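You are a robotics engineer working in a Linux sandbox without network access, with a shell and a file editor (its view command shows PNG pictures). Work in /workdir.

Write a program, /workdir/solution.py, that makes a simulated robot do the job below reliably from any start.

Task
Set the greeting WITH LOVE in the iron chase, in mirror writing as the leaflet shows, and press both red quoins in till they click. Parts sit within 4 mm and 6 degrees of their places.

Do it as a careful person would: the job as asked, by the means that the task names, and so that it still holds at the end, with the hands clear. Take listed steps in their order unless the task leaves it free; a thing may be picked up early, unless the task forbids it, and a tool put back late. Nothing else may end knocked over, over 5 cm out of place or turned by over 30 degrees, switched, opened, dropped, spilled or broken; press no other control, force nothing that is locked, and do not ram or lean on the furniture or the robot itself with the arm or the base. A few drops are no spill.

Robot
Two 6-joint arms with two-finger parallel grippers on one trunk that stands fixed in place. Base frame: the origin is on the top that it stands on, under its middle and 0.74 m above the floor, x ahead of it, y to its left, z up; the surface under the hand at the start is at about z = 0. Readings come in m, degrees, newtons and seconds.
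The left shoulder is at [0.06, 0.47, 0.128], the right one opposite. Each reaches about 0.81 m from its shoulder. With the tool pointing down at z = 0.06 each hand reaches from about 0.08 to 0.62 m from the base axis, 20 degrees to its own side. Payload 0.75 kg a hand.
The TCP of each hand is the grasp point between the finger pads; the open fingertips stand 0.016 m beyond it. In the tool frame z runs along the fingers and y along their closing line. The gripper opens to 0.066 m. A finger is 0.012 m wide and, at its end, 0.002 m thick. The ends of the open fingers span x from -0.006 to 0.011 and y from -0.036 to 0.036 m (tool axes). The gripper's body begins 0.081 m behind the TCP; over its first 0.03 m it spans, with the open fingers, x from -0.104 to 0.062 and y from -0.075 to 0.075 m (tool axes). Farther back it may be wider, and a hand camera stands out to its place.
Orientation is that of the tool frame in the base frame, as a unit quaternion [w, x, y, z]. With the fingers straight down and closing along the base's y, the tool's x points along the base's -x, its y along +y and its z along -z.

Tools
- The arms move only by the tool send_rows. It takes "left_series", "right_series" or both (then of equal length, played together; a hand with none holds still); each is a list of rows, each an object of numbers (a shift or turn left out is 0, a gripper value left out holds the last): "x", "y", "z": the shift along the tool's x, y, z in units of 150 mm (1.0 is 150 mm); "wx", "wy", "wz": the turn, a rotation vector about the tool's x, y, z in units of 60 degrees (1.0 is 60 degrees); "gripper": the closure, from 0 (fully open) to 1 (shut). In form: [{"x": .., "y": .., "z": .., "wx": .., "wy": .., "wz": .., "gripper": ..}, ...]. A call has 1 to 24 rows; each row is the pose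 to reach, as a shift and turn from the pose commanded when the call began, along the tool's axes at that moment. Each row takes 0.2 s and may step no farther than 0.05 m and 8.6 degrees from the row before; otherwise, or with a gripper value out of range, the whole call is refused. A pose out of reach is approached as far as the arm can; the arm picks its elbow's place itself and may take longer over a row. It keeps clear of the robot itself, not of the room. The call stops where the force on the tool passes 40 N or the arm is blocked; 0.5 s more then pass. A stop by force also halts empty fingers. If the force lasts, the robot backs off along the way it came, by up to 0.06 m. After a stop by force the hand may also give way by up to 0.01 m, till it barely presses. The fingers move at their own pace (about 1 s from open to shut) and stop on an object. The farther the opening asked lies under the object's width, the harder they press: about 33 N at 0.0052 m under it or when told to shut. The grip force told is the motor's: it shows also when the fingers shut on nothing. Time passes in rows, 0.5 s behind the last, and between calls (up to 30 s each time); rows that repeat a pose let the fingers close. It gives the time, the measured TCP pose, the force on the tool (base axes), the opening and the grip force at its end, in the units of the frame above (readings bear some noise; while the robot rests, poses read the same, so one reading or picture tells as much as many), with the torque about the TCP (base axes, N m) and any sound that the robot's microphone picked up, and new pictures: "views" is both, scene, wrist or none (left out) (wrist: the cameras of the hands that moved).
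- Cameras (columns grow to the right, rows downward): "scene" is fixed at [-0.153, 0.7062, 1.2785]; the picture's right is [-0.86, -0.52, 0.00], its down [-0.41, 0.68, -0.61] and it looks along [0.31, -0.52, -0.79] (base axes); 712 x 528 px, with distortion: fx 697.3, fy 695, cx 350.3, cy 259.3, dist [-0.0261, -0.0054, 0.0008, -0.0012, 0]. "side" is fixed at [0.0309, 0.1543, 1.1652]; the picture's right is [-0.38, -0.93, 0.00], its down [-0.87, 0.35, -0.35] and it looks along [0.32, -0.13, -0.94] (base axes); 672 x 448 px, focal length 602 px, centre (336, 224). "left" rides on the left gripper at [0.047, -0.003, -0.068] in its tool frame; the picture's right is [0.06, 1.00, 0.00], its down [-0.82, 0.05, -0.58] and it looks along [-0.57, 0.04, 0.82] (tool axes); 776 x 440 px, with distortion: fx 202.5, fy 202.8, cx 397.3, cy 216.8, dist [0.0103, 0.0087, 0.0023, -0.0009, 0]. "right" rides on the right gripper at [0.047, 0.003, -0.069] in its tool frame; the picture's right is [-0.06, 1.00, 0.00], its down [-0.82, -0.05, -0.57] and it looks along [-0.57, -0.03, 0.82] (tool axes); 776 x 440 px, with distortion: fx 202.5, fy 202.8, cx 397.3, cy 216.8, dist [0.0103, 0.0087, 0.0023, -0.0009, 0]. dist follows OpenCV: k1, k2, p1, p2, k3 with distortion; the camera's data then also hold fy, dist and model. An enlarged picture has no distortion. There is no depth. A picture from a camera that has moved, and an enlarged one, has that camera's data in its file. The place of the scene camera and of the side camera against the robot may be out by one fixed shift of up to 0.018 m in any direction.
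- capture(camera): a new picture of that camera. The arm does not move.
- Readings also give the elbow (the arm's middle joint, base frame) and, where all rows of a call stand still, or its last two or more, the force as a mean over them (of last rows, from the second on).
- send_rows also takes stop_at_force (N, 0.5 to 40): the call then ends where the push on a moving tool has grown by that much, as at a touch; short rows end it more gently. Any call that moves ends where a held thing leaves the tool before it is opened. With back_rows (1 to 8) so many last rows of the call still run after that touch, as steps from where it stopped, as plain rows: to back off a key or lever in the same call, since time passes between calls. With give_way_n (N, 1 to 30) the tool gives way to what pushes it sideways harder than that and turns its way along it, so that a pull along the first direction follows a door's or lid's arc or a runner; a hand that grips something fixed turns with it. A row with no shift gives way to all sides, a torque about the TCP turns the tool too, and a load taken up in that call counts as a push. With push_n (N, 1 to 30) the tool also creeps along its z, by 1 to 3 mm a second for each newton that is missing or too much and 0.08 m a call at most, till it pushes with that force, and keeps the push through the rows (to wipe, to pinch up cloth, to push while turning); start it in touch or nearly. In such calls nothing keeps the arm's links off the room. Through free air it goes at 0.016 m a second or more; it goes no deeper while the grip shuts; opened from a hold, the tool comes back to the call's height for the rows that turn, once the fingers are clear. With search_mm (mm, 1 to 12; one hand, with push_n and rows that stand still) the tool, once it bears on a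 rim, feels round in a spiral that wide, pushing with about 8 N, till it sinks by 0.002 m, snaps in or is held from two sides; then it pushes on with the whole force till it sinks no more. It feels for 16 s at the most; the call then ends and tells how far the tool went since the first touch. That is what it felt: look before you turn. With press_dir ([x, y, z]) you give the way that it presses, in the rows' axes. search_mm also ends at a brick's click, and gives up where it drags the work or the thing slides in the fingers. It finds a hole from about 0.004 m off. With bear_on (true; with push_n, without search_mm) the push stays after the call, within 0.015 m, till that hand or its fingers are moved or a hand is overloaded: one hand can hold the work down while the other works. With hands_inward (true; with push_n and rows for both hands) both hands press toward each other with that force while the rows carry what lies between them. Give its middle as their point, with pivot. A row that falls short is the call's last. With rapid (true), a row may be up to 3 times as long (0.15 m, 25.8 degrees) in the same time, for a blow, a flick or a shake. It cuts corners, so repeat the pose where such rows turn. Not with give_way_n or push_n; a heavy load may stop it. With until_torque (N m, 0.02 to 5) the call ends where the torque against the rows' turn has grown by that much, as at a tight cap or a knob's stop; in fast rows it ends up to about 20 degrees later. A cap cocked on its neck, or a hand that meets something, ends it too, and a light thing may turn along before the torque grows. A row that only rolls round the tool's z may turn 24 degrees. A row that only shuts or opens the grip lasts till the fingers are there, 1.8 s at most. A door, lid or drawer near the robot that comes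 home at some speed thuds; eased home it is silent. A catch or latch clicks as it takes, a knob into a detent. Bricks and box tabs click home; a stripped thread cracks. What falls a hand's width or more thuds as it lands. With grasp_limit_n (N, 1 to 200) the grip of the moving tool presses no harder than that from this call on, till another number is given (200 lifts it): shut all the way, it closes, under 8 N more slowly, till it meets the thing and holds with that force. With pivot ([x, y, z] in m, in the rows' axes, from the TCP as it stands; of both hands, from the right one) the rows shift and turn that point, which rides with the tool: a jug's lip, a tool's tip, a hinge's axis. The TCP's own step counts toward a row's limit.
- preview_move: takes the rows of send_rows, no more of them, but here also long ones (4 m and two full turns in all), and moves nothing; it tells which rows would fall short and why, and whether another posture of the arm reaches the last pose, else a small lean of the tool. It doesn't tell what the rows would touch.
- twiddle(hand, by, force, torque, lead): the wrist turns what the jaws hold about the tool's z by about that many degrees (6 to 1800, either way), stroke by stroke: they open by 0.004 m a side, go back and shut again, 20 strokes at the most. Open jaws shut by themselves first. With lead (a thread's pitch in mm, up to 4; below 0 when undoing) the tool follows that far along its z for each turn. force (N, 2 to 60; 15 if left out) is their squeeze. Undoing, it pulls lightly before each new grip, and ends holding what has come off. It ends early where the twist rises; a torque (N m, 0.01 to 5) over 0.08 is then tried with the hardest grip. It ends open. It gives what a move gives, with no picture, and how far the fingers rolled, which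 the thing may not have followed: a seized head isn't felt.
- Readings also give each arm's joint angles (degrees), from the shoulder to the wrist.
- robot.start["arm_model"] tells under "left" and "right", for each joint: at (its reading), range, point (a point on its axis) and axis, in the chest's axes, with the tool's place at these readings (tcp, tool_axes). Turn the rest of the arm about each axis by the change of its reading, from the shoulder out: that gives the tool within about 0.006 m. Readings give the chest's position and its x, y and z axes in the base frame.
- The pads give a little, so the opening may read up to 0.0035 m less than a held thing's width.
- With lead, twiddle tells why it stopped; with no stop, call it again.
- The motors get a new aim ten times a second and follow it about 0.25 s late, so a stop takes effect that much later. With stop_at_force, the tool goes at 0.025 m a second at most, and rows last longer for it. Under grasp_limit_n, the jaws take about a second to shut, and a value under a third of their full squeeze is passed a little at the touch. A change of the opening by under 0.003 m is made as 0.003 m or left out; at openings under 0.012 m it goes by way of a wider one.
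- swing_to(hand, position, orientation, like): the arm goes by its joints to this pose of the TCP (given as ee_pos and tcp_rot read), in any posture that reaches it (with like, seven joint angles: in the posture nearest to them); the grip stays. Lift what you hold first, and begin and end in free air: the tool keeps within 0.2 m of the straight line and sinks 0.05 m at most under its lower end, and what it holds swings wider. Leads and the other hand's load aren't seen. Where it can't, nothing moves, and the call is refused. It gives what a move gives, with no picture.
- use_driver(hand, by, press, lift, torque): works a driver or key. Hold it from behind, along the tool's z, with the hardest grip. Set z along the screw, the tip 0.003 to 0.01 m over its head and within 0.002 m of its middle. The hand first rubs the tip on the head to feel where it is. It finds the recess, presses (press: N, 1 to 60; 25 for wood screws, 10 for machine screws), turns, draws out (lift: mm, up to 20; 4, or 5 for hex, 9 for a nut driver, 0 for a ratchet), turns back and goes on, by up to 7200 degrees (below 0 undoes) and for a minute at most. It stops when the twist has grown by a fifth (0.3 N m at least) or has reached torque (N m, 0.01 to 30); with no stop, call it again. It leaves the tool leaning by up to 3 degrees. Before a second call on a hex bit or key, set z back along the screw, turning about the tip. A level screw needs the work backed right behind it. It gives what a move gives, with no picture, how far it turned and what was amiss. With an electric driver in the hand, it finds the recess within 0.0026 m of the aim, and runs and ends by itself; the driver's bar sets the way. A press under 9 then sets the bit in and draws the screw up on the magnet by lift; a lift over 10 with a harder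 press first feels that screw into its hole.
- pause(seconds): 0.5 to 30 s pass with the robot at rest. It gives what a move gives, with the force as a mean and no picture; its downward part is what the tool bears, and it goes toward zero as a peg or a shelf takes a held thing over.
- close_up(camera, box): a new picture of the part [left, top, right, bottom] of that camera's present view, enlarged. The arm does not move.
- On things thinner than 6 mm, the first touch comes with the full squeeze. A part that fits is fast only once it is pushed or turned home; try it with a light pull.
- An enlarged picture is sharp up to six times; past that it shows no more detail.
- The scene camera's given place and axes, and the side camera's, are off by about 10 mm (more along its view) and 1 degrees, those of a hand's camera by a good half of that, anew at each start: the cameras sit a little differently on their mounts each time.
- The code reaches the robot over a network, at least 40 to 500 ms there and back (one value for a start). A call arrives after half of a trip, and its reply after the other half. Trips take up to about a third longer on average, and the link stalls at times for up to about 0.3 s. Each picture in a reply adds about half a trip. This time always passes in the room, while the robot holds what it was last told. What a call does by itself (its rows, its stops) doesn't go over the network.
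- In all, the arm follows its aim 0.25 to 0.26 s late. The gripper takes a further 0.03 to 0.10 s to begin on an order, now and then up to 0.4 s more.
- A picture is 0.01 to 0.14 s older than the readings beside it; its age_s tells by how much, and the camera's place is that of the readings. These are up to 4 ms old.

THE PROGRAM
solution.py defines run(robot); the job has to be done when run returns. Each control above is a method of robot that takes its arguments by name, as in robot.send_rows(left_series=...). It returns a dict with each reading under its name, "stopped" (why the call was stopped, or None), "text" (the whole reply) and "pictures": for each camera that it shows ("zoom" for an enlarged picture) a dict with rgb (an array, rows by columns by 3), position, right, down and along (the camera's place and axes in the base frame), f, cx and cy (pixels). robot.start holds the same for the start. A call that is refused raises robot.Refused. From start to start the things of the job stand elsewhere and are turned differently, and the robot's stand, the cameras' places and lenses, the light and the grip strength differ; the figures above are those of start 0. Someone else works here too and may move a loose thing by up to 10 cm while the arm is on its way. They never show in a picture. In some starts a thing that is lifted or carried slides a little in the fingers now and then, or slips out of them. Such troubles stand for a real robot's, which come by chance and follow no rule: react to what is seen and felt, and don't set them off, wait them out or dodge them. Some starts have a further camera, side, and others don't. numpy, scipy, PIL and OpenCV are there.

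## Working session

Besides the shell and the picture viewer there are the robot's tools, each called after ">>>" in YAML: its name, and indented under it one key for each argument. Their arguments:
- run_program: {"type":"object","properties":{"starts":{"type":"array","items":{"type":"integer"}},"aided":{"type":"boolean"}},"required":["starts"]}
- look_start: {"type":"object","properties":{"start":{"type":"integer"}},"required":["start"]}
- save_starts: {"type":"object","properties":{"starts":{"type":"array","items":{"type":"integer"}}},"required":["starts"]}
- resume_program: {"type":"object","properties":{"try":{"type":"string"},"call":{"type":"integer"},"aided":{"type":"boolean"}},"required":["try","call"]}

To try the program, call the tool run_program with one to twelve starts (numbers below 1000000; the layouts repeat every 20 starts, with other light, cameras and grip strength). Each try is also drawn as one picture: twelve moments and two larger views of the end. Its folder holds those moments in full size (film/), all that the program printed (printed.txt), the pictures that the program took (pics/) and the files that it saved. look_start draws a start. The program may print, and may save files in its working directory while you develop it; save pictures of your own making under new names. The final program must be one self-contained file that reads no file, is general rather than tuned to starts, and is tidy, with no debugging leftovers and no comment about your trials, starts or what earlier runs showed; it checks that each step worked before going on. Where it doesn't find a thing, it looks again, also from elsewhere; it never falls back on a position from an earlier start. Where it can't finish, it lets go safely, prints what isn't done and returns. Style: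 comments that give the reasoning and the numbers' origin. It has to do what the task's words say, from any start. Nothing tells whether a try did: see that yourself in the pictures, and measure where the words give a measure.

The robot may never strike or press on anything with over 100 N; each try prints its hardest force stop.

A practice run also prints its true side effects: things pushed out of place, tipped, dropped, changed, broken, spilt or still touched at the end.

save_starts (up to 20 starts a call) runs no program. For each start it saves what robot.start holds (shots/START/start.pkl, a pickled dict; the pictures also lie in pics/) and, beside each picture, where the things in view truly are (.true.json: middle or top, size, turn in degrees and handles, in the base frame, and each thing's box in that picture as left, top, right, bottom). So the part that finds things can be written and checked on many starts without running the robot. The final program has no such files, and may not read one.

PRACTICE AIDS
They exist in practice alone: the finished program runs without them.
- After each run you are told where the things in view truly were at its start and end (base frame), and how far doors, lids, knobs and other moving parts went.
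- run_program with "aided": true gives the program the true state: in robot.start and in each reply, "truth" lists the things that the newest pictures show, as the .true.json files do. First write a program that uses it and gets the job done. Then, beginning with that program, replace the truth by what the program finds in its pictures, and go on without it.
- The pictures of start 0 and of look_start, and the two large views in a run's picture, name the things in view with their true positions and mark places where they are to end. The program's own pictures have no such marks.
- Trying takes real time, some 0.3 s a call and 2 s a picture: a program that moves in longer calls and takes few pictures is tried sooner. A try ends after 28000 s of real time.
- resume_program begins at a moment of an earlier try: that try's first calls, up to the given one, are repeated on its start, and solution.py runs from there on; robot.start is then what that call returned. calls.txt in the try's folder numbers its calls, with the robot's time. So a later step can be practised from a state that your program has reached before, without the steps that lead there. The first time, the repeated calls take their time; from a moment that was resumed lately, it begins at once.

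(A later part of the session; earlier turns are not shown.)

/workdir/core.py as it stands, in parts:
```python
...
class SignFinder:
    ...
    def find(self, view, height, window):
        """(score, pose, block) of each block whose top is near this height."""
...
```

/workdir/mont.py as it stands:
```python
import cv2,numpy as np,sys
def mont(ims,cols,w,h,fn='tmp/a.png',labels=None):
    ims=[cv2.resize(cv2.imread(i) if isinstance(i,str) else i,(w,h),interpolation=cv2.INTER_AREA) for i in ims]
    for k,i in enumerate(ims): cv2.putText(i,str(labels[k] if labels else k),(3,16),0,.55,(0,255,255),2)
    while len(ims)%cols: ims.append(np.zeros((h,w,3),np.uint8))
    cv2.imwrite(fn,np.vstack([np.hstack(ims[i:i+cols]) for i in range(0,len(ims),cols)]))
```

```bash
cd /workdir && cat src/p6_table.py
```

```text
# ---------------------------------------------------------------- the table

def box_skin(low, high, spacing):
    ticks = [np.linspace(a, b, int((b - a) / spacing) + 2) for a, b in zip(low, high)]
    points = np.array(list(itertools.product(*ticks)))
    return points[((points == low) | (points == high)).any(1)]


def finger_skin():
    """Points on the +y finger when shut, dense near the tip where room is tight."""
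    points = []
    for z in (16, 13, 10, 7, 4, 0, -5, -11, -20, -35, -52, -70):
        row = [np.interp(-z, -FINGER[:, 0], column) for column in FINGER.T]
        points += [(x, y, z) for y, *span in (row[1:4], row[4:]) for x in np.linspace(*span, 4)]
    return np.array(points)


FINGER_SKIN = finger_skin()
# Rail, camera, housing and wrist, in tool axes; the task gives their overall spans.
BODY_SKIN = np.concatenate([box_skin(low, high, 28) for low, high in (
    ((-24, -75, -100), (24, 75, -72)), ((24, -24, -110), (64, 24, -66)),
    ((-116, -24, -140), (-24, 24, -90)), ((-42, -42, -230), (42, 42, -100)))])


def hand_skin(opening):
    finger = FINGER_SKIN + opening / 2 * Y
    return np.r_[finger, finger * (1, -1, 1), BODY_SKIN]


def room(points, boxes):
    """The least gap between the points and the boxes (frame, low, high); below 0 if inside."""
    least = np.inf
    for frame, low, high in boxes:
        local = (points - frame[:3, 3]) @ frame[:3, :3]
        least = min(least, np.maximum(low - local, local - high).max(1).min())
    return least


def outside(point, frame, low, high):
    """The same for one point, seen from above."""
    local = apply(inv(frame), point)
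    return np.maximum(low - local, local - high)[:2].max()


def slab(height):
    return pose(), np.array([-900, -1200, -100]), np.array([1200, 900, height])


def marks_show(view, chase):
    """How red the picture is where the chase, in this pose, has its marks."""
    marks = apply(inv(view.camera()) @ chase, [[(MARK, side * ROW, FLOOR) for side in (-1, 1)]])
    return redness(view, np.log(view.sample(view.rgb, view.pixels(marks)) + 4.0)).sum()


def greenery(views):
    """Cells of 4 mm, and their places, that show the mat in any of the views."""
    green = False
    for view in views:
        logs, valid, places = overhead(view, MAT_TOP, 4, WORKSPACE)
        green = green | valid & (np.abs(view.warmth(logs)) < 0.17)
    return np.uint8(green), places


class Thing:
    def __init__(self, shape, frame, score):
        self.shape, self.frame, self.score = shape, frame, score
        self.slot = None        # where it is set, once it is

    def corners(self):
        return apply(self.frame, self.shape.corners)

    def middle(self):
        return apply(self.frame, self.shape.middle)


# The part of the table that the right arm can reach, and (radius, bearing) from its
# shoulder of the spots from which the hand camera sees all of that.
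WORKSPACE = np.array([[20, -680], [660, 200]])
TILES = [(210, 35), (360, 60), (510, 55), (640, 52), (500, 8), (360, 12), (230, -10)]
# Distance, spin, lean and sideways lean of the views that tell the arm's errors apart.
TOUR = [(260, 0, 0, 0), (200, 50, 22, 0), (190, 100, 0, 24), (200, 150, -18, 0), (170, 90, 0, 0),
        (200, 20, 0, -24), (190, -40, -20, 10), (170, -90, 0, 0), (200, -100, 24, -14), (210, -150, 0, 18)]


class Table:
    """What lies where, how the hand gets across without touching it, and the looking."""

    def __init__(self, arm):
        self.arm, self.signs = arm, SignFinder()
        self.things, self.chase, self.mat = [], None, None
        self.held = self.hold = None        # the thing in the fingers, and its pose in tool axes
        foot = arm.shoulder * (1, 1, 0)
        # The arm's eight-sided foot and its column, and the camera mast at the origin.
        self.fixtures = [(pose(foot, turn(k * 45 * DEG * Z)), np.array([-98, -41, 0]), np.array([98, 41, 20]))
                         for k in range(4)]
        self.fixtures += [(pose(foot), np.array([-55, -55, 0]), np.array([55, 55, 175])),
                          (pose(), np.array([-55, -55, 0]), np.array([55, 55, 900])), slab(0)]

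    def obstacles(self, but=None):
        boxes = self.fixtures + [(thing.frame, thing.shape.low, thing.shape.high)
                                 for thing in self.things if thing is not but and thing is not self.held]
        if self.chase is not None:
            boxes.append((self.chase, CHASE.low, CHASE.high * (1, 1, 0) + FLOOR * Z))
            for side in (-1, 1):
                for inner in ((END, -SIDE, 0), (-END, SIDE, 0)):
                    ends = np.array([inner, CHASE.high]) * (side, side, 1)
                    boxes.append((self.chase, ends.min(0), ends.max(0)))
        return boxes

    def covers(self, but=None):
        """What may hide edges of the chase."""
        if self.held:
            self.held.frame = self.arm.tool() @ self.hold
        return [thing.corners() for thing in self.things if thing is not but]

    # Getting about

    def travel(self, goal, opening=None):
        """Go to a pose in free air by the first route that keeps 15 mm off everything."""
        arm = self.arm
        skin = hand_skin(66)
        if self.held:
            skin = np.r_[skin, apply(self.hold, self.held.shape.corners)]
        # Things may have been moved unseen, so count the whole table as 40 mm high.
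        boxes = self.obstacles() + [slab(40)]
        ends = [arm.tool(), goal]
        end_rooms = [room(apply(end, skin), boxes) for end in ends]

        def spare(q):
            tool = arm.tool(q)
            needed = [gap - 3 + 0.2 * norm((tool - end)[:3, 3]) for gap, end in zip(end_rooms, ends)]
            return room(apply(tool, skin), boxes) - min(15, *needed)

        best = (-np.inf, None)
        for route in self.routes(*ends):
            postures = [q for q in map(arm.solve, route) if q is not None] + [arm.posture(goal)]
            path = [arm.q]
            for q in postures:
                path += arm.between(path[-1], q, ROW_SHIFT)
            best = max(best, (min(map(spare, path)), postures), key=lambda entry: entry[0])
            if best[0] >= 0:
                break
        if best[0] < -12:
            raise Trouble('no free way')
        arm.drive(best[1], opening=opening)

    def routes(self, start, goal):
        """Waypoints to try: none, over the top, and through the open middle of the table."""
        def raised(tool, height):
            return pose(max(0, height - tool[2, 3]) * Z) @ tool

        def inward(tool):
            out = (tool[:3, 3] - self.arm.shoulder) * (1, 1, 0)
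            return pose(unit(out) * np.clip(norm(out), 270, 380) - out) @ tool

        yield []
        for height in (105, 160, 240):
            first, last = raised(start, height), raised(goal, height)
            yield [first, last]
            yield [first, inward(first), inward(last), last]

    def look(self, point, distance, points=None, turned=False):
        """A picture of the point from the first viewpoint that has room for the hand."""
        boxes = self.obstacles()
        spins = (0, 60, -60, 120, -120, 165)
        for lean, spin in itertools.product((0, -20, 20), spins[::-1] if turned else spins):
            tool = viewpoint(self.arm, point, distance, spin * DEG, lean * DEG)
            if tool is not None and room(apply(tool, hand_skin(66)), boxes) > 25:
                self.travel(tool, None if self.held else 66)
                return photograph(self.arm, points)
        raise Trouble('no place to look from')

    def look_over(self, tiles, distance=340):
        foot = self.arm.shoulder * (1, 1, 0)
        return [self.look(foot + turn(bearing * DEG * Z) @ (radius, 0, 25), distance) for radius, bearing in tiles]

    # Finding things

    def explore(self):
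        """The first survey, which also calibrates the arm against the chase."""
        arm = self.arm
        views = self.look_over(TILES)
        tints = np.concatenate([np.log(view.rgb[::4, ::4] + 4.0).reshape(-1, 3) @ WARM for view in views])
        arm.mat_tint = np.median(tints[tints < -0.25])      # nothing else is this green
        self.find_mat(views)
        sightings = [self.find_chase(views)]
        self.chase = calibrate(arm, sightings, self.chase)
        for distance, *angles in TOUR:
            tool = viewpoint(arm, self.chase[:3, 3] + 10 * Z, distance, *np.array(angles) * DEG)
            if tool is None or room(apply(tool, hand_skin(66)), self.obstacles()) < 25:
                continue
            self.travel(tool)
            view = photograph(arm, apply(self.chase, CHASE.corners), 16)
            frame, share, information = fit([view], CHASE, self.chase, (15, 15, 10, 0.06, 0.06, 0.1),
                                            (16, 10, 6, 3, 1.4, 0.8, 0.5))
            if share > 0.4:
                sightings.append((view.q, inv(view.camera()) @ frame, information))
                self.chase = calibrate(arm, sightings, self.chase)
        if len(sightings) < 7:
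            raise Trouble('the chase was seen too seldom to calibrate the arm')
        self.find_mat(views)
        self.take_stock(views)

    def find_mat(self, views):
        """The mat's rectangle, and the leaflet that leans back from just beyond its far edge."""
        green, places = greenery(views)
        _, labels, stats, _ = cv2.connectedComponentsWithStats(cv2.morphologyEx(green, cv2.MORPH_OPEN, np.ones((3, 3))))
        cells = places[labels == 1 + stats[1:, cv2.CC_STAT_AREA].argmax()]
        yaw = ((cv2.minAreaRect(np.float32(cells[:, :2]))[2] + 45) % 90 - 45) * DEG
        frame = pose(rotation=turn(yaw * Z))
        low, high = np.percentile(apply(inv(frame), cells), (0.3, 99.7), axis=0)
        low[2] = 0
        leaflet = frame @ pose((high[0] + 8, (low[1] + high[1]) / 2, 0), turn(17 * DEG * Y))
        self.mat = frame, low, high
        self.fixtures[7:] = [self.mat, (leaflet, np.array([0, -220, -20]), np.array([150, 220, 320]))]

    def off_mat(self, point):
        """How far a point lies beyond the mat's edge; below 0 on the mat."""
        return outside(point, *self.mat)

    def in_chase(self, point):
        return outside(point, self.chase, CHASE.low, CHASE.high) < 0

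    def find_quoin(self, view, spot):
        if self.in_chase(spot):
            return find_quoin(view, spot, MAT_TOP + FLOOR + 2, may_lie=False)
        return find_quoin(view, spot, MAT_TOP if self.off_mat(spot) < 0 else 0)

    def find_chase(self, views):
        """Search the views for the chase; its red marks tell which way round it lies."""
        guesses = [(score, guess, view) for view in views
                   for score, guess in slab_guesses(view, CHASE, IRON_WARMTH, 22, WORKSPACE)]
        fits = []
        for _, guess, view in sorted(guesses, key=lambda entry: -entry[0])[:3]:
            for reaches in ((10, 6, 3), (3, 1.4, 0.8)):
                guess = max((guess, guess @ HALF_TURN), key=lambda frame: marks_show(view, frame))
                guess, share, information = fit([view], CHASE, guess, (20, 20, 15, 0.08, 0.08, 0.15), reaches)
            if marks_show(view, guess) > 0.5:
                fits.append((share, guess, information, view))
        share, frame, information, view = max(fits, key=lambda entry: entry[0], default=[0] * 4)
        if share < 0.3:
            raise Trouble('the chase is not found')
        self.chase = frame
        return view.q, inv(view.camera()) @ frame, information

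    def take_stock(self, views):
        for view in views:
            self.note(view, WORKSPACE)

    def note(self, view, window, trust=0.0):
        """Enter and return the things that a view shows; `trust` favours it over earlier views."""
        found = [self.enter(Thing(block, frame, score), trust)
                 for score, frame, block in self.signs.find(view, 29, window)]
        if not self.loose(BAR) or norm(window[1] - window[0]) > 400:
            found += [self.enter(Thing(BAR, guess, score), trust)
                      for score, guess in slab_guesses(view, BAR, BAR_WARMTH, 26, window)[:1]]
        for spot in red_spots(view, window):
            if not self.explains_red(spot, view):
                score, frame = self.find_quoin(view, spot)
                if score > 0.45:
                    found.append(self.enter(Thing(QUOIN, frame, score), trust))
        return found

    def explains_red(self, spot, view):
        """Whether a red patch is a sign, a mark, a set quoin, the leaflet or the next kit."""
        eye = view.camera()[:3, 3]
        known = [thing.middle() + 8 * Z for thing in self.things
                 if thing.slot or thing.shape.name in ('heart', 'hexagon')]
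        quoins = [thing.middle() for thing in self.things if thing.shape is QUOIN]
        known += [mark for mark in apply(self.chase, [(MARK, side * ROW, FLOOR) for side in (-1, 1)])
                  if all(norm((mark - quoin)[:2]) > 15 for quoin in quoins)]
        beside = [norm(np.cross(point - eye, unit(spot - eye))) for point in known]
        frame, _, high = self.mat
        return (min(beside) < 15 or room(spot[None], self.fixtures[-1:]) < 5
                or apply(inv(frame), spot)[1] > high[1] + 40)

    def enter(self, new, trust):
        """There is one of each block and of the bar; quoins are told apart by their places."""
        for old in self.things:
            if old.shape is new.shape and (new.shape is not QUOIN or norm(old.middle() - new.middle()) < 22):
                if not old.slot and old is not self.held and new.score + trust > old.score:
                    old.frame, old.score = new.frame, new.score
                return old
        self.things.append(new)
        return new

    def loose(self, shape):
        """The best seen thing of this shape that is not set yet, or None."""
        return max((thing for thing in self.things if thing.shape is shape and not thing.slot),
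                   key=lambda thing: thing.score, default=None)

    def locate(self, shape):
        """Find a loose part: where it was last seen, or else on a search that starts there."""
        frame, low, high = self.mat
        spots = [apply(frame, (x, y, 25)) for x in np.linspace(low[0] - 50, high[0] - 20, 4)
                 for y in np.linspace(low[1] + 10, high[1], 5)]
        last = apply(frame, high)
        while True:
            thing = self.loose(shape)
            if thing:
                last = thing.middle()
                if self.inspect(thing):
                    return thing
                self.things.remove(thing)
                if self.loose(shape) and self.loose(shape).score > 0.6:
                    continue
            if not spots:
                raise Trouble('not found')
            spot = spots.pop(np.argmin(norm(spots - last, axis=1)))
            try:
                self.note(self.look(spot, 270), WORKSPACE, 0.05)
            except Trouble:
                continue

    def inspect(self, thing):
        """Measure a thing and its neighbours from close by. False if it is not there."""
        for turned in (False, True):
            point = thing.middle()
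            near = np.r_[thing.corners(), point + corners((-55, -55, 0), (55, 55, 0))]
            view = self.look(point, 250 if thing.shape is BAR else 185, near, turned)
            found = self.note(view, around(point, 110), 1)
            if thing.shape is BAR:
                if self.measure_bar(thing, view):
                    return True
            elif thing in found and norm(thing.middle() - point) < 30:
                return True
            elif thing in found:
                return self.inspect(thing)
        return False

    def measure_bar(self, bar, view):
        """Needs both ends in view. A narrow bar's slope is hard to see, so it counts as level."""
        for score, guess in slab_guesses(view, BAR, BAR_WARMTH, 26, around(bar.middle(), 150)):
            share, frame = refit(view, BAR, guess, (20, 8, 12, 0.003, 0.003, 0.1), wide=(10, 6))
            LOG('bar fit', score, share)
            if score > 0.7 and share > 0.5:
                bar.frame, bar.score = frame, score
                return True
        return False

    def track_chase(self, view):
        """Correct the chase's pose, and that of all that is set in it, from a close view."""
        frame, share, _ = fit([view], CHASE, self.chase, (4, 4, 3, 0.01, 0.01, 0.03),
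                              (6, 3, 1.4, 0.8, 0.5), self.covers())
        if share < 0.45:
            return False
        self.shift_chase(frame)
        return True

    def shift_chase(self, frame):
        for thing in self.things:
            if thing.slot:
                thing.frame = frame @ inv(self.chase) @ thing.frame
        self.chase = frame

    def free_spots(self):
        """Places on the mat, within easy reach, with bare mat for 40 mm all round."""
        views = self.look_over([(360, 60), (360, 12)])
        green, places = greenery(views)
        radius = norm(places[..., :2] - self.arm.shoulder[:2], axis=2)
        bare = cv2.distanceTransform(cv2.medianBlur(green, 3), cv2.DIST_L2, 5) * 4
        bare[(radius < 230) | (radius > 520)] = 0
        return [places[cell] for cell in peaks(bare, 34, 10)[:4]]
```

```bash
cd /workdir && cat src/p7_job.py src/dev_log.py src/dev_a.py
```

```text
# ---------------------------------------------------------------- the job

class Slot:
    """Where a part belongs, and the way in.

    The gaps are about 1 mm, no more than the arm's accuracy. So a part goes in tilted, its
    low corner first, and is then pushed lightly against the wall that this corner belongs at.
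    """

    def __init__(self, shape, x, side):
        self.shape, self.side, self.thing = shape, side, None
        self.place = pose((x, 0 if shape is BAR else side * ROW, FLOOR))
        self.corner = shape.high * (1, -side, 0)
        self.wall = apply(self.place, self.corner) + ((1.1, -0.55, 0) if shape is BAR else (0, -side * 0.57, 0))
        # Steps: the corner's x, y and z from the wall, roll and pitch in degrees, push in N.
        if shape is BAR:
            steps = [(-3.5, 3.5, 26, 14, 0, 0, 0, 0), (-3.5, 3.5, 5.7, 14, 3, 0, 0, 0),
                     (0, 3.5, 5.7, 14, 3, 1.5, 0, 0), (0, 3.5, 3.6, 14, -0.5, 1, 0, -2),
                     (0, 0, 3.2, 14, -0.3, 1, -2.5, -1), (0, 0, 0, 0, 0, 0, -1, -2.5)]
        else:
            steps = [(-4, 3.5, 28, 10, 0, 0, 0, 0), (-4, 3.5, 6.5, 10, 0, 0, 0, 0),
                     (-4, 0, 6.5, 10, 0, 0, -2, 0), (-4, 0, 0, 0, 0, 0, -1.2, -2.5)]
        if shape is QUOIN:
            # No room to stay off the last block: meet it above the rim and slide down along it.
            steps = [steps[0], (-4, 3.5, 14, 10, 0, 0, 0, 0), (0, 3.5, 14, 10, 0, 2.5, 0, 0),
                     (0, 3.5, 6.5, 10, 0, 2, 0, 0), (0, 0, 6.5, 10, 0, 2, -2, 0), (0, 0, 0, 0, 0, 1, -1.2, -2.5)]
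        self.allowed = np.array([3.5 if shape is QUOIN else 2.2, 2, 3.5, 4 * DEG, 4 * DEG, 4 * DEG])
        if shape is BAR:
            self.allowed = np.array([1.8, 1.1, 4, 6 * DEG, 2 * DEG, 0.8 * DEG])
        self.steps = np.array(steps) * (1, side, 1, side * DEG, DEG, 1, side, 1)

    def way(self, step):
        """The part's pose in the chase at one step of the way in."""
        return pose(self.wall + step[:3], turn(step[4] * Y) @ turn(step[3] * X)) @ pose(-self.corner)

    def miss(self, frame):
        """How far a part with this pose in the chase is from its place: shift and turn."""
        return twist_of(inv(self.place) @ upright_way(self.shape, frame))


def upright_way(shape, frame):
    """Of a symmetric part's two poses, the one that points along +x."""
    return frame @ HALF_TURN if shape.symmetric and frame[0, 0] < 0 else frame


def make_slots():
    """The leaflet's order: the bar, the two rows from the end without marks, the quoins."""
    slots = [Slot(BAR, 0, 1)]
    for side, names in ((1, ('W', 'I', 'T', 'H', 'hexagon')), (-1, ('heart', 'L', 'O', 'V', 'E'))):
        edge = END
        for name in names:
            slots.append(Slot(BLOCKS[name], edge - BLOCKS[name].size[0] / 2, side))
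            edge -= BLOCKS[name].size[0]
    return slots + [Slot(QUOIN, edge - QUOIN.high[0], side) for side in (1, -1)]


class Grip:
    """A way to hold a part: the tool's pose in the part's axes, and the width held."""

    def __init__(self, shape, quarter, pitch, shift):
        # The tips stay 3 mm above the rim and the bar when the part is seated.
        height = 4.5 if shape is BAR else 14.5 if shape is QUOIN else 14.0
        height += 4 * min(abs(np.sin(pitch)), 0.5) if abs(pitch) < 35 * DEG else -2
        axes = turn(quarter * np.pi / 2 * Z)
        self.tool = pose(axes @ (shift, 0, height), axes @ turn(pitch * Y) @ DOWN) @ pose(-FINGERTIP)
        self.width = shape.size[1 - quarter % 2]
        self.sets = quarter % 2 == 0 and abs(pitch) < 35 * DEG      # fit to go into the chase
        self.key = quarter, round(pitch / DEG), round(shift)
        self.cost = abs(pitch) / (15 * DEG) + abs(shift) / 5


def grips(shape):
    for quarter in (0, 2) if shape is BAR else range(4):
        reach = 25 if shape is BAR else shape.size[quarter % 2] / 2 - 7
        for pitch, shift in itertools.product(np.arange(-135, 136, 15) * DEG, (0, -reach, reach)):
            yield Grip(shape, quarter, pitch, shift)


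BACK = 45       # the hand looks, comes in and leaves from this far back along its fingers


class Job:
    def __init__(self, robot):
        self.robot, self.arm = robot, Arm(robot)
        self.table, self.slots = Table(self.arm), make_slots()
        self.failed = []        # grips that went wrong with the present part

    # Planning

    def fits(self, tool, opening, boxes):
        """The hand's least gap on its way in to this pose; None if the arm can't do it."""
        if any(self.arm.solve(tool @ pose(-back * Z)) is None for back in (0, BACK)):
            return None
        skin = hand_skin(opening)
        way_in = np.concatenate([skin - back * Z for back in (0, 12, BACK)])
        return room(apply(tool, way_in), [box for box in boxes if room(tool[None, :3, 3], [box]) < 250])

    def options(self, thing, frame, wanted=lambda grip: True):
        """(cost, grip, opening) for the ways to take a thing that has this pose, best first."""
        boxes, found = self.table.obstacles(but=thing), []
        for grip in filter(wanted, grips(thing.shape)):
            tool = frame @ grip.tool
            if tool[2, 2] > -0.45:      # flatter than this, the gripper's body meets the table
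                continue
            for play in (7, 4.5, 2.5):
                gap = self.fits(tool, grip.width + 2 * play, boxes)
                if gap is None:
                    break
                if gap > -1:
                    # Under 4 mm, room beside the part and beside its neighbours both count.
                    cost = grip.cost + 2.5 * max(0, 4 - gap) + 1.5 * max(0, 5 - play)
                    found.append((cost + 8 * self.failed.count(grip.key), grip, grip.width + 2 * play))
                if gap > 4:
                    break
        return sorted(found, key=lambda option: option[0])

    def setting_hold(self, slot, hold):
        """The part's pose in the hand (if symmetric, the better of two) that lets it go in."""
        choices = []
        for choice in (hold, hold @ HALF_TURN)[:1 + slot.shape.symmetric]:
            tools = [self.table.chase @ slot.way(step) @ inv(choice) for step in slot.steps[[0, -1]]]
            postures = [self.arm.solve(tool) for tool in tools + [tools[1] @ pose(-BACK * Z)]]
            if all(q is not None and abs(q[5]) < 165 * DEG for q in postures) and \
                    room(apply(tools[1], BODY_SKIN), self.table.fixtures) > 12:
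                choices.append((abs(postures[0][5]), choice))
        return min(choices, key=lambda entry: entry[0], default=(0, None))[1]

    def direct(self, thing, frame, slot):
        """The best option that also brings the part into its slot, or None."""
        return next(iter(self.options(thing, frame, lambda grip: grip.sets and self.setting_hold(
            slot, inv(grip.tool)) is not None)), None)

    def detour(self, thing, slot, spots):
        """(option, pose) to put a part down where it can be taken better; upright if it can be."""
        boxes = self.table.obstacles(but=thing)
        options = self.options(thing, thing.frame)
        lying = turn(unit(np.cross(self.top_axis(thing), Z)) * np.arccos(self.top_axis(thing)[2]))
        for attitude in (np.eye(3), lying):
            plans = []
            for spot, yaw in itertools.product(spots, np.arange(0, 360, 30) * DEG):
                frame = resting(thing.shape, spot, turn(yaw * Z) @ attitude)
                option = next((option for option in options[:30] if (frame @ option[1].tool)[2, 2] < -0.45
                               and (self.fits(frame @ option[1].tool, option[2], boxes) or 0) > 3), None)
                if option:
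                    plans.append((option[0] - 3 * (frame @ option[1].tool)[2, 2], option, frame))
            for _, option, frame in sorted(plans, key=lambda plan: plan[0]):
                if attitude is lying or (self.direct(thing, frame, slot) or [99])[0] < 3:
                    return option, frame
        raise Trouble('no way to take hold of it')

    def top_axis(self, thing):
        """Which of the thing's own axes points up."""
        up = thing.frame[2, :3]
        return np.sign(up) * (np.abs(up) == np.abs(up).max())

    # Handling

    def take(self, thing, grip, opening):
        """Grip a part after a last look from just above it, and lift it clear."""
        arm, table = self.arm, self.table
        table.travel(thing.frame @ grip.tool @ pose(-BACK * Z), opening)
        view = photograph(arm, thing.corners(), 14)
        if thing.shape is QUOIN:
            score, frame = table.find_quoin(view, thing.middle())
            frame = min((frame, frame @ HALF_TURN), key=lambda f: norm(twist_of(inv(thing.frame) @ f)[3:]))
        else:
            # From here only one end of the bar shows, which tells little of its length or slope.
            doubt = (0.5, 4, 3, 0.02, 0.002, 0.05) if thing.shape is BAR else (4, 4, 4, 0.1, 0.1, 0.1)
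            score, frame = refit(view, thing.shape, thing.frame, doubt, wide=(5,))
        change = twist_of(inv(thing.frame) @ frame)
        LOG('take', thing.shape.name, grip.key, opening, score, change / U6)
        if score < SURE.get(thing.shape.name, 0.75) or norm(change[:3]) > 10 or norm(change[3:]) > 15 * DEG:
            raise Trouble('it is no longer as it was seen')
        thing.frame = frame
        TRUTH(self, thing)
        goal = frame @ grip.tool
        arm.move(goal @ pose(-16 * Z), pace=10)
        arm.trim(goal @ pose(-16 * Z), within=0.6, tries=3)
        arm.move(goal, pace=6)
        if norm(apply(arm.tool(), FINGERTIP) - apply(goal, FINGERTIP)) > 3.5:
            raise Trouble('the fingers did not get round it')
        hold = inv(arm.tool()) @ frame
        arm.set_opening(0)
        LOG('gripped', arm.opening, grip.width, twist_of(grip.tool @ hold) / U6)
        if not -4.5 < arm.opening - grip.width < 2:
            arm.set_opening(opening)
            raise Trouble('the grip has the wrong width')
        # Closing centres the part between the pads and squares it to them.
        slip = twist_of(hold @ grip.tool) * (1, 0, 1, 0, 1, 0)
        table.held, table.hold = thing, twist(slip) @ inv(grip.tool)
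        arm.move(pose(max(12, 58 - thing.corners()[:, 2].min()) * Z) @ arm.tool(), pace=12)

    def let_go(self):
        """Stop pushing, open by 5 mm a side, and draw back along the fingers."""
        arm, table = self.arm, self.table
        arm.drive([arm.q], free=False)
        if table.held:
            table.held.frame = arm.tool() @ table.hold
        table.held = None
        arm.set_opening(min(66, arm.opening + 11))
        arm.move(arm.tool() @ pose(-BACK * Z), pace=10, free=False)

    def put_down(self, frame):
        tool = frame @ inv(self.table.hold)
        self.table.travel(pose(48 * Z) @ tool)
        self.arm.drive([self.arm.posture(tool, (0, 0, -1))], pace=6, free=False)
        self.let_go()

    def measure_held(self, view):
        """Where the part sits in the fingers now, for it may have slid."""
        table, fits = self.table, []
        expected = self.arm.tool() @ table.hold
        doubt = {BAR: (1, 1, 1.5, 0.04, 0.005, 0.02), QUOIN: (3, 1.5, 0.5, 0.02, 0.01, 0.02)}.get(
            table.held.shape, (3, 1.5, 2, 0.05, 0.06, 0.05))
        for slide in (0 * X, 6 * X, -6 * X, -6 * Z):
            fits.append(refit(view, table.held.shape, expected @ pose(slide), doubt))
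            if fits[-1][0] > SURE.get(table.held.shape.name, 0.75) + 0.1:
                break
        score, frame = max(fits, key=lambda entry: entry[0])
        LOG('held', score, twist_of(inv(expected) @ frame) / U6)
        if score < SURE.get(table.held.shape.name, 0.75):
            raise Trouble('it is not seen in the fingers')
        table.hold = inv(self.arm.tool()) @ frame

    def insert(self, slot):
        """Carry the held part over its slot, measure both, and feel it home."""
        arm, table = self.arm, self.table
        table.hold = self.setting_hold(slot, table.hold)
        if table.hold is None:
            raise Trouble('it can not be set from this grip')

        def tool_at(step):
            return table.chase @ slot.way(step) @ inv(table.hold)

        def push(steps):
            arm.drive([arm.posture(tool_at(step), table.chase[:3, :3] @ step[5:]) for step in steps],
                      pace=2.5, free=False)
            return slot.miss(inv(table.chase) @ arm.tool() @ table.hold)

        table.travel(pose(8 * Z) @ tool_at(slot.steps[0]))
        view = photograph(arm, np.r_[apply(table.chase, CHASE.corners), apply(arm.tool() @ table.hold, slot.shape.corners)])
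        self.measure_held(view)
        before = table.chase
        if not table.track_chase(view):
            raise Trouble('the chase is no longer where it was')
        LOG('chase', twist_of(inv(before) @ table.chase) / U6)
        TRUTH(self, table.held)
        arm.move(tool_at(slot.steps[0]), pace=8)
        arm.trim(tool_at(slot.steps[0]), apply(table.hold, slot.corner), within=0.6, tries=3)
        miss = push(slot.steps[1:])
        LOG('in', miss / U6, arm.reply['right_force'], arm.reply['text'][:0])
        if isinstance(slot.shape, Block) and miss[2] < 3:
            miss = push(np.array([(0, 0.3 * slot.side, 0.5, 0, 0, 3, 0, 0)]))
            LOG('slid', miss / U6, arm.reply['right_force'])
        self.let_go()
        return miss[2] < 3

    def check(self, thing, slot):
        """Look whether a part that was just let go lies in its slot."""
        table = self.table
        if thing.shape is BAR:
            view = table.look(thing.middle(), 250, apply(table.chase, CHASE.corners))
            seen = table.measure_bar(thing, view)
        else:
            view = photograph(self.arm, apply(table.chase, CHASE.corners))
            tilt = 0.01 if thing.shape is QUOIN else 0.1
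            score, thing.frame = refit(view, thing.shape, thing.frame, (3, 3, 3, tilt, tilt, 0.05), table.covers(thing))
            seen = score > SURE.get(thing.shape.name, 0.75)
            LOG('score', score)
        table.track_chase(view)
        miss = slot.miss(inv(table.chase) @ thing.frame)
        LOG('check', thing.shape.name, seen, miss / U6)
        TRUTH(self, thing)
        return seen and (np.abs(miss) < slot.allowed).all()

    def press(self, slot):
        """Push a quoin down with shut fingers, harder and harder until it clicks."""
        arm, table, quoin = self.arm, self.table, slot.thing
        top = table.chase[:3, :3], apply(quoin.frame, QUOIN.size * Z)
        tools = [pose(top[1], top[0] @ turn(quarter * np.pi / 2 * Z) @ turn(pitch * DEG * Y) @ DOWN) @ pose(-FINGERTIP)
                 for pitch in (0, 15, -15, 30, -30) for quarter in range(4)]
        tool = next((tool for tool in tools if (self.fits(tool, 0, table.obstacles(quoin)) or 0) > 2), None)
        if tool is None:
            raise Trouble('no room to press it')
        table.travel(pose(BACK * Z) @ tool, 0)
        arm.move(pose(8 * Z) @ tool, pace=10)
        arm.trim(pose(8 * Z) @ tool, within=0.6, tries=3)
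        clicks = arm.clicks
        for force in (2, 6, 10, 15, 20, 25, 30, 35):
            arm.drive([arm.posture(tool, (0, 0, -force))], pace=3, free=False)
            LOG('press', force, apply(inv(table.chase) @ arm.tool(), FINGERTIP), arm.reply['right_force'])
            if arm.clicks > clicks:
                break
        arm.drive([arm.q], free=False)
        arm.move(pose(BACK * Z) @ tool, pace=10, free=False)
        arm.set_opening(66)
        self.check(quoin, slot)

    def fill(self, slot):
        """One go at a slot: set its part, or at least bring it nearer to being set."""
        thing = self.table.locate(slot.shape)
        option = self.direct(thing, thing.frame, slot)
        plain = self.options(thing, thing.frame)[:1]
        # A quoin's tilt can't be seen well, so one that may be tilted is first stood on the mat.
        level = slot.shape is not QUOIN or (self.table.off_mat(thing.middle()) < -14
                                            and not self.table.in_chase(thing.middle()))
        if level and option and option[0] < plain[0][0] + 6:
            _, grip, opening = option
            self.failed.append(grip.key)
            self.take(thing, grip, opening)
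            if self.insert(slot) and self.check(thing, slot):
                thing.slot, slot.thing = slot, thing
        else:
            (_, grip, opening), frame = self.detour(thing, slot, self.table.free_spots())
            self.failed.append(grip.key)
            self.take(thing, grip, opening)
            self.put_down(frame)
            self.failed.pop()

    def recover(self):
        """After a mishap: get the hand clear, empty and in step with its command again."""
        arm, table = self.arm, self.table
        if table.held:
            arm.set_opening(0)
            if arm.opening < 10:
                table.covers()
                table.held = None
        if apply(arm.tool(), FINGERTIP)[2] < 70:
            arm.move(pose(BACK * Z) @ arm.tool(), pace=10, free=False)
        if not arm.in_step:
            arm.resync()
        if table.held:
            thing = table.held
            for spot, yaw in itertools.product(table.free_spots(), np.arange(0, 360, 30) * DEG):
                frame = resting(thing.shape, spot, turn(yaw * Z))
                if (self.fits(frame @ inv(table.hold), arm.opening + 11, table.obstacles()) or 0) > 3:
                    return self.put_down(frame)

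    def park_left(self):
        """Take the idle left hand to its own side if it starts over the work."""
        start = self.robot.start
        place = np.array(start['left_ee_pos'])
        if place[1] < 0.3:
            w, x, y, z = start['left_tcp_rot']
            shift = Rotation.from_quat([x, y, z, w]).inv().apply((0.33, 0.47, 0.28) - place) / 0.15
            self.robot.send_rows(left_series=[dict(zip('xyz', (shift * k / 16).tolist())) for k in range(1, 17)])


SURE = {'bar': 0.4, 'quoin': 0.45}


def resting(shape, spot, axes):
    """The pose of a thing with these axes that stands on the mat at the spot."""
    low = ((shape.corners - shape.middle) @ axes.T)[:, 2].min()
    return pose((*spot[:2], MAT_TOP - low), axes) @ pose(-shape.middle)


import pickle, traceback, time
U6=np.r_[1,1,1,[DEG]*3]
_F=open('log.txt','w')
np.set_printoptions(suppress=True,precision=2,linewidth=170)
_S={'robot':None,'n':0,'truth':None,'views':[]}
def LOG(*a):
    a=[round(float(x),2) if isinstance(x,(float,np.floating)) else x for x in a]
    print('[%d]'%_S['n'],*a,file=_F); _F.flush()
def _name(shape): return {'bar':'wooden spacing bar','quoin':'red spring quoin','heart':'heart block','hexagon':'hexagon block'}.get(shape.name,'letter %s block'%shape.name.lower())
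def TRUTH(job,thing):
    T=_S['truth']
    if not T: return
    ch=[t for t in T if t['name']=='iron chase']; c=[t for t in T if t['name']==_name(thing.shape)]
    if not ch or not c: return
    C=pose(np.array(ch[0]['centre'])*1000-8*Z,turn(ch[0]['yaw']*DEG*Z)); mine=apply(inv(job.table.chase),thing.middle())
    t=min(c,key=lambda t:norm(apply(inv(C),np.array(t['centre'])*1000)-mine))
    LOG('   truth in chase',apply(inv(C),np.array(t['centre'])*1000),'yaw',t['yaw']-ch[0]['yaw'],'tilt',t['tilt'],'mine',mine,round((yaw_of(thing.frame)-yaw_of(job.table.chase))/DEG),round(tilt_of(thing.frame)/DEG),'chase',ch[0]['centre'],ch[0]['yaw'])
class Spy:
    def __init__(s,r): s._r=r; s.start=r.start; s.Refused=r.Refused
    def __getattr__(s,k):
        f=getattr(s._r,k)
        def g(**kw):
            r=f(**kw); _S['n']+=1
            if r.get('truth'): _S['truth']=r['truth']
            t=r.get('text','')
            if r.get('stopped') or any(w in t.lower() for w in ('click','thud','sound','short','reach')): LOG('   TEXT',k,t[:700].replace('\n',' | '))
            return r
        return g
_photo=photograph
def photograph(arm,points=None,margin=8):
    v=_photo(arm,points,margin); _S['views'].append((_S['n'],v.q,v.opening,v.f,v.centre)); return v
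def DUMP(job):
    st={k:v for k,v in job.robot.start.items()}
    pickle.dump(dict(views=_S['views'],errors=job.arm.errors,tint=job.arm.mat_tint,start=st,chase=job.table.chase,mat=job.table.mat),open('data.pkl','wb'))
def run(robot):
    job=Job(Spy(robot))
    try:
        job.park_left(); job.arm.resync(); job.table.explore()
        LOG('explored',[(t.shape.name,round(float(t.score),2)) for t in job.table.things])
        for slot in job.slots:
            job.failed=[]
            for k in range(4):
                try: job.fill(slot)
                except Trouble as e:
                    LOG('TROUBLE',slot.shape.name,e)
                    if 'not found' in str(e): raise
                    job.recover()
                if slot.thing: break
            else: break
            if slot.shape is QUOIN: job.press(slot)
    except Exception: LOG(traceback.format_exc()); print(traceback.format_exc()[-600:])
    DUMP(job)
```

```bash
cd /workdir && ls runs/015_start2 runs/015_start2/film; sed -n 380,400p runs/015_start2/calls.txt; sed -n 125,175p runs/015_start2/log.txt; cat runs/015_start2/printed.txt | head
```

```text
runs/015_start2:
calls.txt
data.pkl
film
film.png
log.txt
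pics
printed.txt
solution.py

runs/015_start2/film:
00_0s.png
01_30s.png
02_86s.png
03_113s.png
04_147s.png
05_215s.png
06_267s.png
07_369s.png
08_462s.png
09_573s.png
10_786s.png
11_851s.png
380 726.2 s send_rows
381 728.4 s send_rows
382 728.5 s close_up
383 733.2 s send_rows
384 736.1 s send_rows
385 738.1 s send_rows
386 739.5 s send_rows
387 741.5 s send_rows
388 743.3 s send_rows
389 745.3 s send_rows
390 747.7 s send_rows
391 750.5 s send_rows
392 753.6 s send_rows
393 757.2 s send_rows
394 761.3 s send_rows
395 762.7 s send_rows
396 764.9 s send_rows
397 766.9 s send_rows
398 767.0 s close_up
399 770.2 s send_rows
400 770.3 s close_up
[353] slid [-0.15  0.65  1.35 -0.23 -0.1  -0.04] [-1.6, 2.7, -1.3]
[357] score 0.97
[357] check E True [-1.26  0.76  1.69 -0.32 -0.22 -0.06]
[357]    truth in chase [-49. -29.  19.] yaw 0.0 tilt 0 mine [-50.3  -28.74  20.19] 0 0 chase [0.35, -0.217, 0.017] -90.0
[363] take quoin (0, 0, 0) 47.0 0.98 [-0.3   0.28 -0.7  -0.04  0.16 -0.02]
[363]    truth in chase [262. 177.  10.] yaw 77.0 tilt 0 mine [261.44 176.72  10.02] 257 0 chase [0.35, -0.217, 0.017] -90.0
[369] gripped 32.4 33.0 [-1.39  0.48 -1.53  0.11  0.16 -0.01]
[372] held 0.79 [-1.01 -0.19 -0.04 -0.03 -0.04 -0.16]
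[372] chase [-0.04  0.03  0.37  0.04 -0.14  0.  ]
[372]    truth in chase [-79.  34.  55.] yaw 0.0 tilt 10 mine [-78.96  33.75  55.55] 0 10 chase [0.35, -0.217, 0.017] -90.0
[378] in [-0.48 -1.4   1.6   0.11 -0.17  0.06] [1.4, 2.5, 2.3] 
[382] score 0.89
[382] check quoin True [-2.8   0.02  1.23  0.2  -0.05 -0.35]
[382]    truth in chase [-76.  29.  18.] yaw 0.0 tilt 0 mine [-76.31  29.56  17.73] 0 0 chase [0.35, -0.217, 0.017] -90.0
[387] press 2 [-76.01  28.83  26.2 ] [2.5, 1.5, 1.3]
[388] press 6 [-75.44  28.6   26.2 ] [-2.8, -4.1, 2.8]
[389] press 10 [-75.52  28.82  26.09] [-2.5, -2.9, 7.4]
[390] press 15 [-75.43  28.29  25.98] [-2.7, -4.6, 8.9]
[391] press 20 [-76.09  28.73  25.21] [3.9, 2.5, 15.8]
[392] press 25 [-76.14  28.68  25.21] [4.9, 3.7, 20.4]
[393] press 30 [-76.01  28.65  25.22] [-1.2, -1.3, 21.4]
[394] press 35 [-76.    28.55  25.09] [-2.4, -1.7, 27.2]
[398] score 1.0
[398] check quoin True [-2.27 -0.53  1.41  0.2  -0.05  0.15]
[398]    truth in chase [-75.  29.  17.] yaw 0.0 tilt 0 mine [-75.78  29.01  17.91] 0 0 chase [0.35, -0.217, 0.017] -90.0
[403] take quoin (0, 0, 0) 47.0 0.97 [-0.01  0.11 -0.54  0.06  0.22 -0.12]
[403]    truth in chase [186. 128.  10.] yaw 10.0 tilt 0 mine [184.89 127.97   9.93] 190 0 chase [0.35, -0.217, 0.017] -90.0
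[409] gripped 32.4 33.0 [ 1.75 -0.87 -1.   -0.05 -0.08  0.07]
[412] held 0.74 [-0.16 -0.   -0.13 -0.16 -0.12 -0.46]
[412] chase [-0.52 -0.18  0.34 -0.06 -0.39 -0.1 ]
[412]    truth in chase [-78. -32.  54.] yaw 0.0 tilt 10 mine [-78.71 -31.58  54.49] 0 10 chase [0.35, -0.217, 0.017] -90.0
[418] in [-0.49  1.3   1.55 -0.06  0.33 -0.41] [-1.7, 1.3, 3.3] 
[422] score 0.62
[422] check quoin True [-1.5   0.33  2.21 -0.04  0.38  1.72]
[422]    truth in chase [-75. -30.  18.] yaw 2.0 tilt 0 mine [-74.93 -29.24  18.71] 2 0 chase [0.35, -0.217, 0.017] -90.0
[429] press 2 [-75.15 -29.09  26.77] [0.7, 0.3, -1.7]
[430] press 6 [-75.13 -29.41  26.57] [-1.7, -3.1, 1.1]
[431] press 10 [-75.16 -29.38  26.47] [1.5, 2.1, 4.7]
[432] press 15 [-75.16 -29.18  26.37] [2.2, 1.2, 12.5]
[433] press 20 [-75.2  -29.19  25.69] [2.9, 2.9, 12.7]
[434] press 25 [-75.15 -29.16  25.66] [-0.8, 0.0, 15.7]
[435] press 30 [-75.14 -29.17  25.7 ] [6.0, 5.8, 24.2]
[436] press 35 [-75.1  -29.22  25.67] [-2.0, -2.9, 23.8]
[440] score 1.0
[440] check quoin True [-2.13  0.62  1.89 -0.04  0.38  1.75]
[440]    truth in chase [-76. -30.  17.] yaw 2.0 tilt 0 mine [-75.57 -28.95  18.39] 2 0 chase [0.35, -0.218, 0.017] -90.0
```

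```bash
cd /workdir && grep -h "TEXT" runs/01*/log.txt | sed 's/.*right_elbow: \[[^]]*\]//' | cut -c1-250 | sort | uniq -c | sort -rn | head -20; cat off.py show.py; cat shots/2/pics/*scene.true.json | head -60
```

```text
      2  | right hand out of reach, approached as far as the arm can: row 2 (row 2: the arm would mee
      1  | right hand out of reach, approached as far as the arm can: row 2 (row 2: the arm would m
      1  | right hand out of reach, approached as far as the arm can: row 1 (row 1: the arm would m
import pickle,glob,json,sys,time
from core import *
from mont import mont
np.set_printoptions(suppress=True,precision=2,linewidth=170)
U=np.r_[1,1,1,[DEG]*3]
class R: pass
def truth(s):
    T={}
    for f in glob.glob(f'shots/{s%20}/pics/*.true.json'):
        for th in json.load(open(f))['things']: T[(th['name'],tuple(th['centre']))]=th
    return list(T.values())
def loadrun(d):
    s=int(d.split('start')[-1]); D=pickle.load(open(d+'/data.pkl','rb')); r=R(); r.start=D.get('start') or pickle.load(open(f'shots/{s}/start.pkl','rb')); arm=Arm(r)
    fs=sorted(glob.glob(d+'/pics/*zoom.png')); V=[]
    for (tag,q,o,f,c),fn in zip(D['views'],fs):
        arm.q,arm.opening=q,o; v=View(arm,dict(rgb=cv2.imread(fn)[:,:,::-1].copy(),f=f,cx=c[0],cy=c[1])); v.tag=tag; v.fn=fn; V.append(v)
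    return arm,V,D,truth(s)
def draw(v,shape,frame,im=None,col=(0,255,255)):
    im=v.rgb[:,:,::-1].copy() if im is None else im
    M=inv(v.camera())@frame; e=shape.edges; fc=(unit(inv(M)[:3,3]-e[:,:3])*e[:,6:9]).sum(1); e=e[(fc>e[:,12])&(fc<=e[:,13])]
    for p in v.pixels(apply(M,e[:,:3])):
        if np.abs(p).max()<3000: cv2.circle(im,tuple((p*16).astype(int)),14,col,-1,cv2.LINE_AA,4)
    return im
WIN=(np.array([20,-680]),np.array([660,200]))
def matlevel(V):
    o=np.concatenate([(np.log(v.rgb[::4,::4]+4.)@WARM).ravel() for v in V]); return np.median(o[o<-.25])
def calib(arm,V,verbose=True):
    S=[v for v in V if v.tag=='survey']; m=arm.mat_tint=matlevel(S); G=[]
    for v in S:
        for sc,g in slab_guesses(v,CHASE,IRON_WARMTH,22,WIN): G.append((sc,v,g))
    G.sort(key=lambda e:-e[0]); res=[]
    for sc,v,g in G[:3]:
        for fl in (0,np.pi):
            f,sh,H=fit([v],CHASE,g@pose(rotation=turn(fl*Z)),(20,20,15,.08,.08,.15),(10,6,3,1.4,.8)); res.append((sh,sc,v,f,H))
    if verbose: print('mat',m,[(round(r[0],2),round(r[1],2)) for r in res])
    sh,sc,v,C,H=max(res,key=lambda r:r[0]); si=[(v.q,inv(v.camera())@C,H)]; ims=[]
    C=calibrate(arm,si,C)
    for v in V:
        if v.tag!='cal': continue
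        f,sh,H=fit([v],CHASE,C,(15,15,10,.06,.06,.1),(16,10,6,3,1.4,.8,.5)); ims.append(draw(v,CHASE,f))
        if verbose: print(round(sh,2),twist_of(inv(C)@f)/U)
        if sh>.4: si.append((v.q,inv(v.camera())@f,H)); C=calibrate(arm,si,C)
    return C,m,si,ims

import core
def load(n):
    d=glob.glob(f'runs/{int(n):03d}_*')[0] if str(n).isdigit() else n
    D=pickle.load(open(d+'/data.pkl','rb')); r=R(); r.start=D['start']; arm=Arm(r); arm.errors=D['errors']; arm.mat_tint=D['tint']
    fs=sorted(glob.glob(d+'/pics/*zoom.png'),key=lambda f:int(f.split('/')[-1].split('_')[0])); V={}
    for (n,q,o,f,c),fn in zip(D['views'],fs[-len(D['views']):]):
        arm.q,arm.opening=q,o; v=View(arm,dict(rgb=cv2.imread(fn)[:,:,::-1].copy(),f=f,cx=c[0],cy=c[1])); v.fn=fn; V[n]=v
    return arm,V,D
from off import *
arm,V,D=load(sys.argv[1]); K=[n for n in V if int(sys.argv[2])<=n<=int(sys.argv[3])][:16]; print(K)
c=3 if len(K)>4 else 2
mont([V[n].fn for n in K],c,1500//c,850//c,labels=K)
{"time_s": 0.0, "things": [{"name": "iron chase", "centre": [0.35, -0.217, 0.017], "size": [0.202, 0.121, 0.016], "yaw": -90.0, "tilt": 0, "foot_top_z": [0.009, 0.025], "box": [349, 214, 450, 299]}, {"name": "wooden spacing bar", "centre": [0.485, -0.217, 0.023], "size": [0.189, 0.024, 0.011], "yaw": -90.0, "tilt": 0, "foot_top_z": [0.017, 0.028], "box": [308, 204, 362, 266]}, {"name": "letter o block", "centre": [0.307, -0.076, 0.021], "size": [0.036, 0.034, 0.023], "yaw": -55.0, "tilt": 0, "foot_top_z": [0.009, 0.032], "box": [382, 295, 406, 321]}, {"name": "letter t block", "centre": [0.258, -0.142, 0.021], "size": [0.029, 0.034, 0.023], "yaw": -81.0, "tilt": 0, "foot_top_z": [0.009, 0.032], "box": [423, 281, 445, 304]}, {"name": "heart block", "centre": [0.368, 0.082, 0.016], "size": [0.03, 0.034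, 0.023], "yaw": 98.0, "tilt": 20, "foot_top_z": [0.0, 0.032], "box": [305, 348, 333, 374]}, {"name": "letter w block", "centre": [0.535, -0.22, 0.021], "size": [0.04, 0.034, 0.023], "yaw": -161.0, "tilt": 0, "foot_top_z": [0.009, 0.032], "box": [303, 217, 325, 237]}, {"name": "letter e block", "centre": [0.223, -0.033, 0.021], "size": [0.027, 0.034, 0.023], "yaw": 180.0, "tilt": 0, "foot_top_z": [0.009, 0.032], "box": [420, 327, 443, 353]}, {"name": "letter v block", "centre": [0.25, -0.334, 0.021], "size": [0.033, 0.034, 0.023], "yaw": 18.0, "tilt": 0, "foot_top_z": [0.009, 0.032], "box": [463, 223, 481, 243]}, {"name": "letter h block", "centre": [0.187, -0.188, 0.017], "size": [0.031, 0.034, 0.023], "yaw": 99.0, "tilt": 18, "foot_top_z": [0.0, 0.034], "box": [469, 277, 494, 303]}, {"name": "letter l block", "centre": [0.295, -0.394, 0.021], "size": [0.024, 0.034, 0.023], "yaw": -144.0, "tilt": 0, "foot_top_z": [0.009, 0.032], "box": [451, 200, 469, 220]}, {"name": "hexagon block", "centre": [0.435, -0.486, 0.021], "size": [0.034, 0.034, 0.023], "yaw": 172.0, "tilt": 0, "foot_top_z": [0.009, 0.032], "box": [401, 162, 423, 182]}, {"name": "letter i block", "centre": [0.586, -0.479, 0.012], "size": [0.016, 0.034, 0.023], "yaw": 169.0, "tilt": 0, "foot_top_z": [0.0, 0.023], "box": [340, 153, 354, 169]}, {"name": "red spring quoin", "centre": [0.478, -0.403, 0.019], "size": [0.022, 0.033, 0.019], "yaw": -80.0, "tilt": 0, "foot_top_z": [0.009, 0.028], "box": [369, 179, 387, 194]}, {"name": "red spring quoin", "centre": [0.527, -0.479, 0.019], "size": [0.022, 0.033, 0.019], "yaw": -13.0, "tilt": 0, "foot_top_z": [0.009, 0.028], "box": [364, 156, 380, 172]}, {"name": "brown spacer strip", "centre": [0.455, 0.387, 0.021], "size": [0.15, 0.016, 0.004], "yaw": -90.0, "tilt": 0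, "foot_top_z": [0.019, 0.023], "box": [118, 448, 192, 531]}, {"name": "teal front cover", "centre": [0.428, 0.582, 0.024], "size": [0.15, 0.056, 0.01], "yaw": -90.0, "tilt": 0, "foot_top_z": [0.019, 0.029]}]}
```

```bash
cd /workdir && cp solution.py tmp/solution_deva.py && cat > solution.py <<'E'
def run(robot):
    for k in range(16):
        r=robot.send_rows(right_series=[{'z':(4 if k<2 else 2.5)/150}]*3)
        t=r['text']; i=t.find('right_elbow')
        print(k,r['right_ee_pos'],r['right_force'],r['stopped'],'|',t[i:].split('\n',1)[-1][:300] if '\n' in t[i:] else '', [x for x in r if not x.startswith(('left','right'))] if k==0 else '')
        if r['stopped']: break
    r=robot.send_rows(right_series=[{'z':-30/150},{'z':-60/150}])
    print(r['text'])
E
```

```text
(no output)
```

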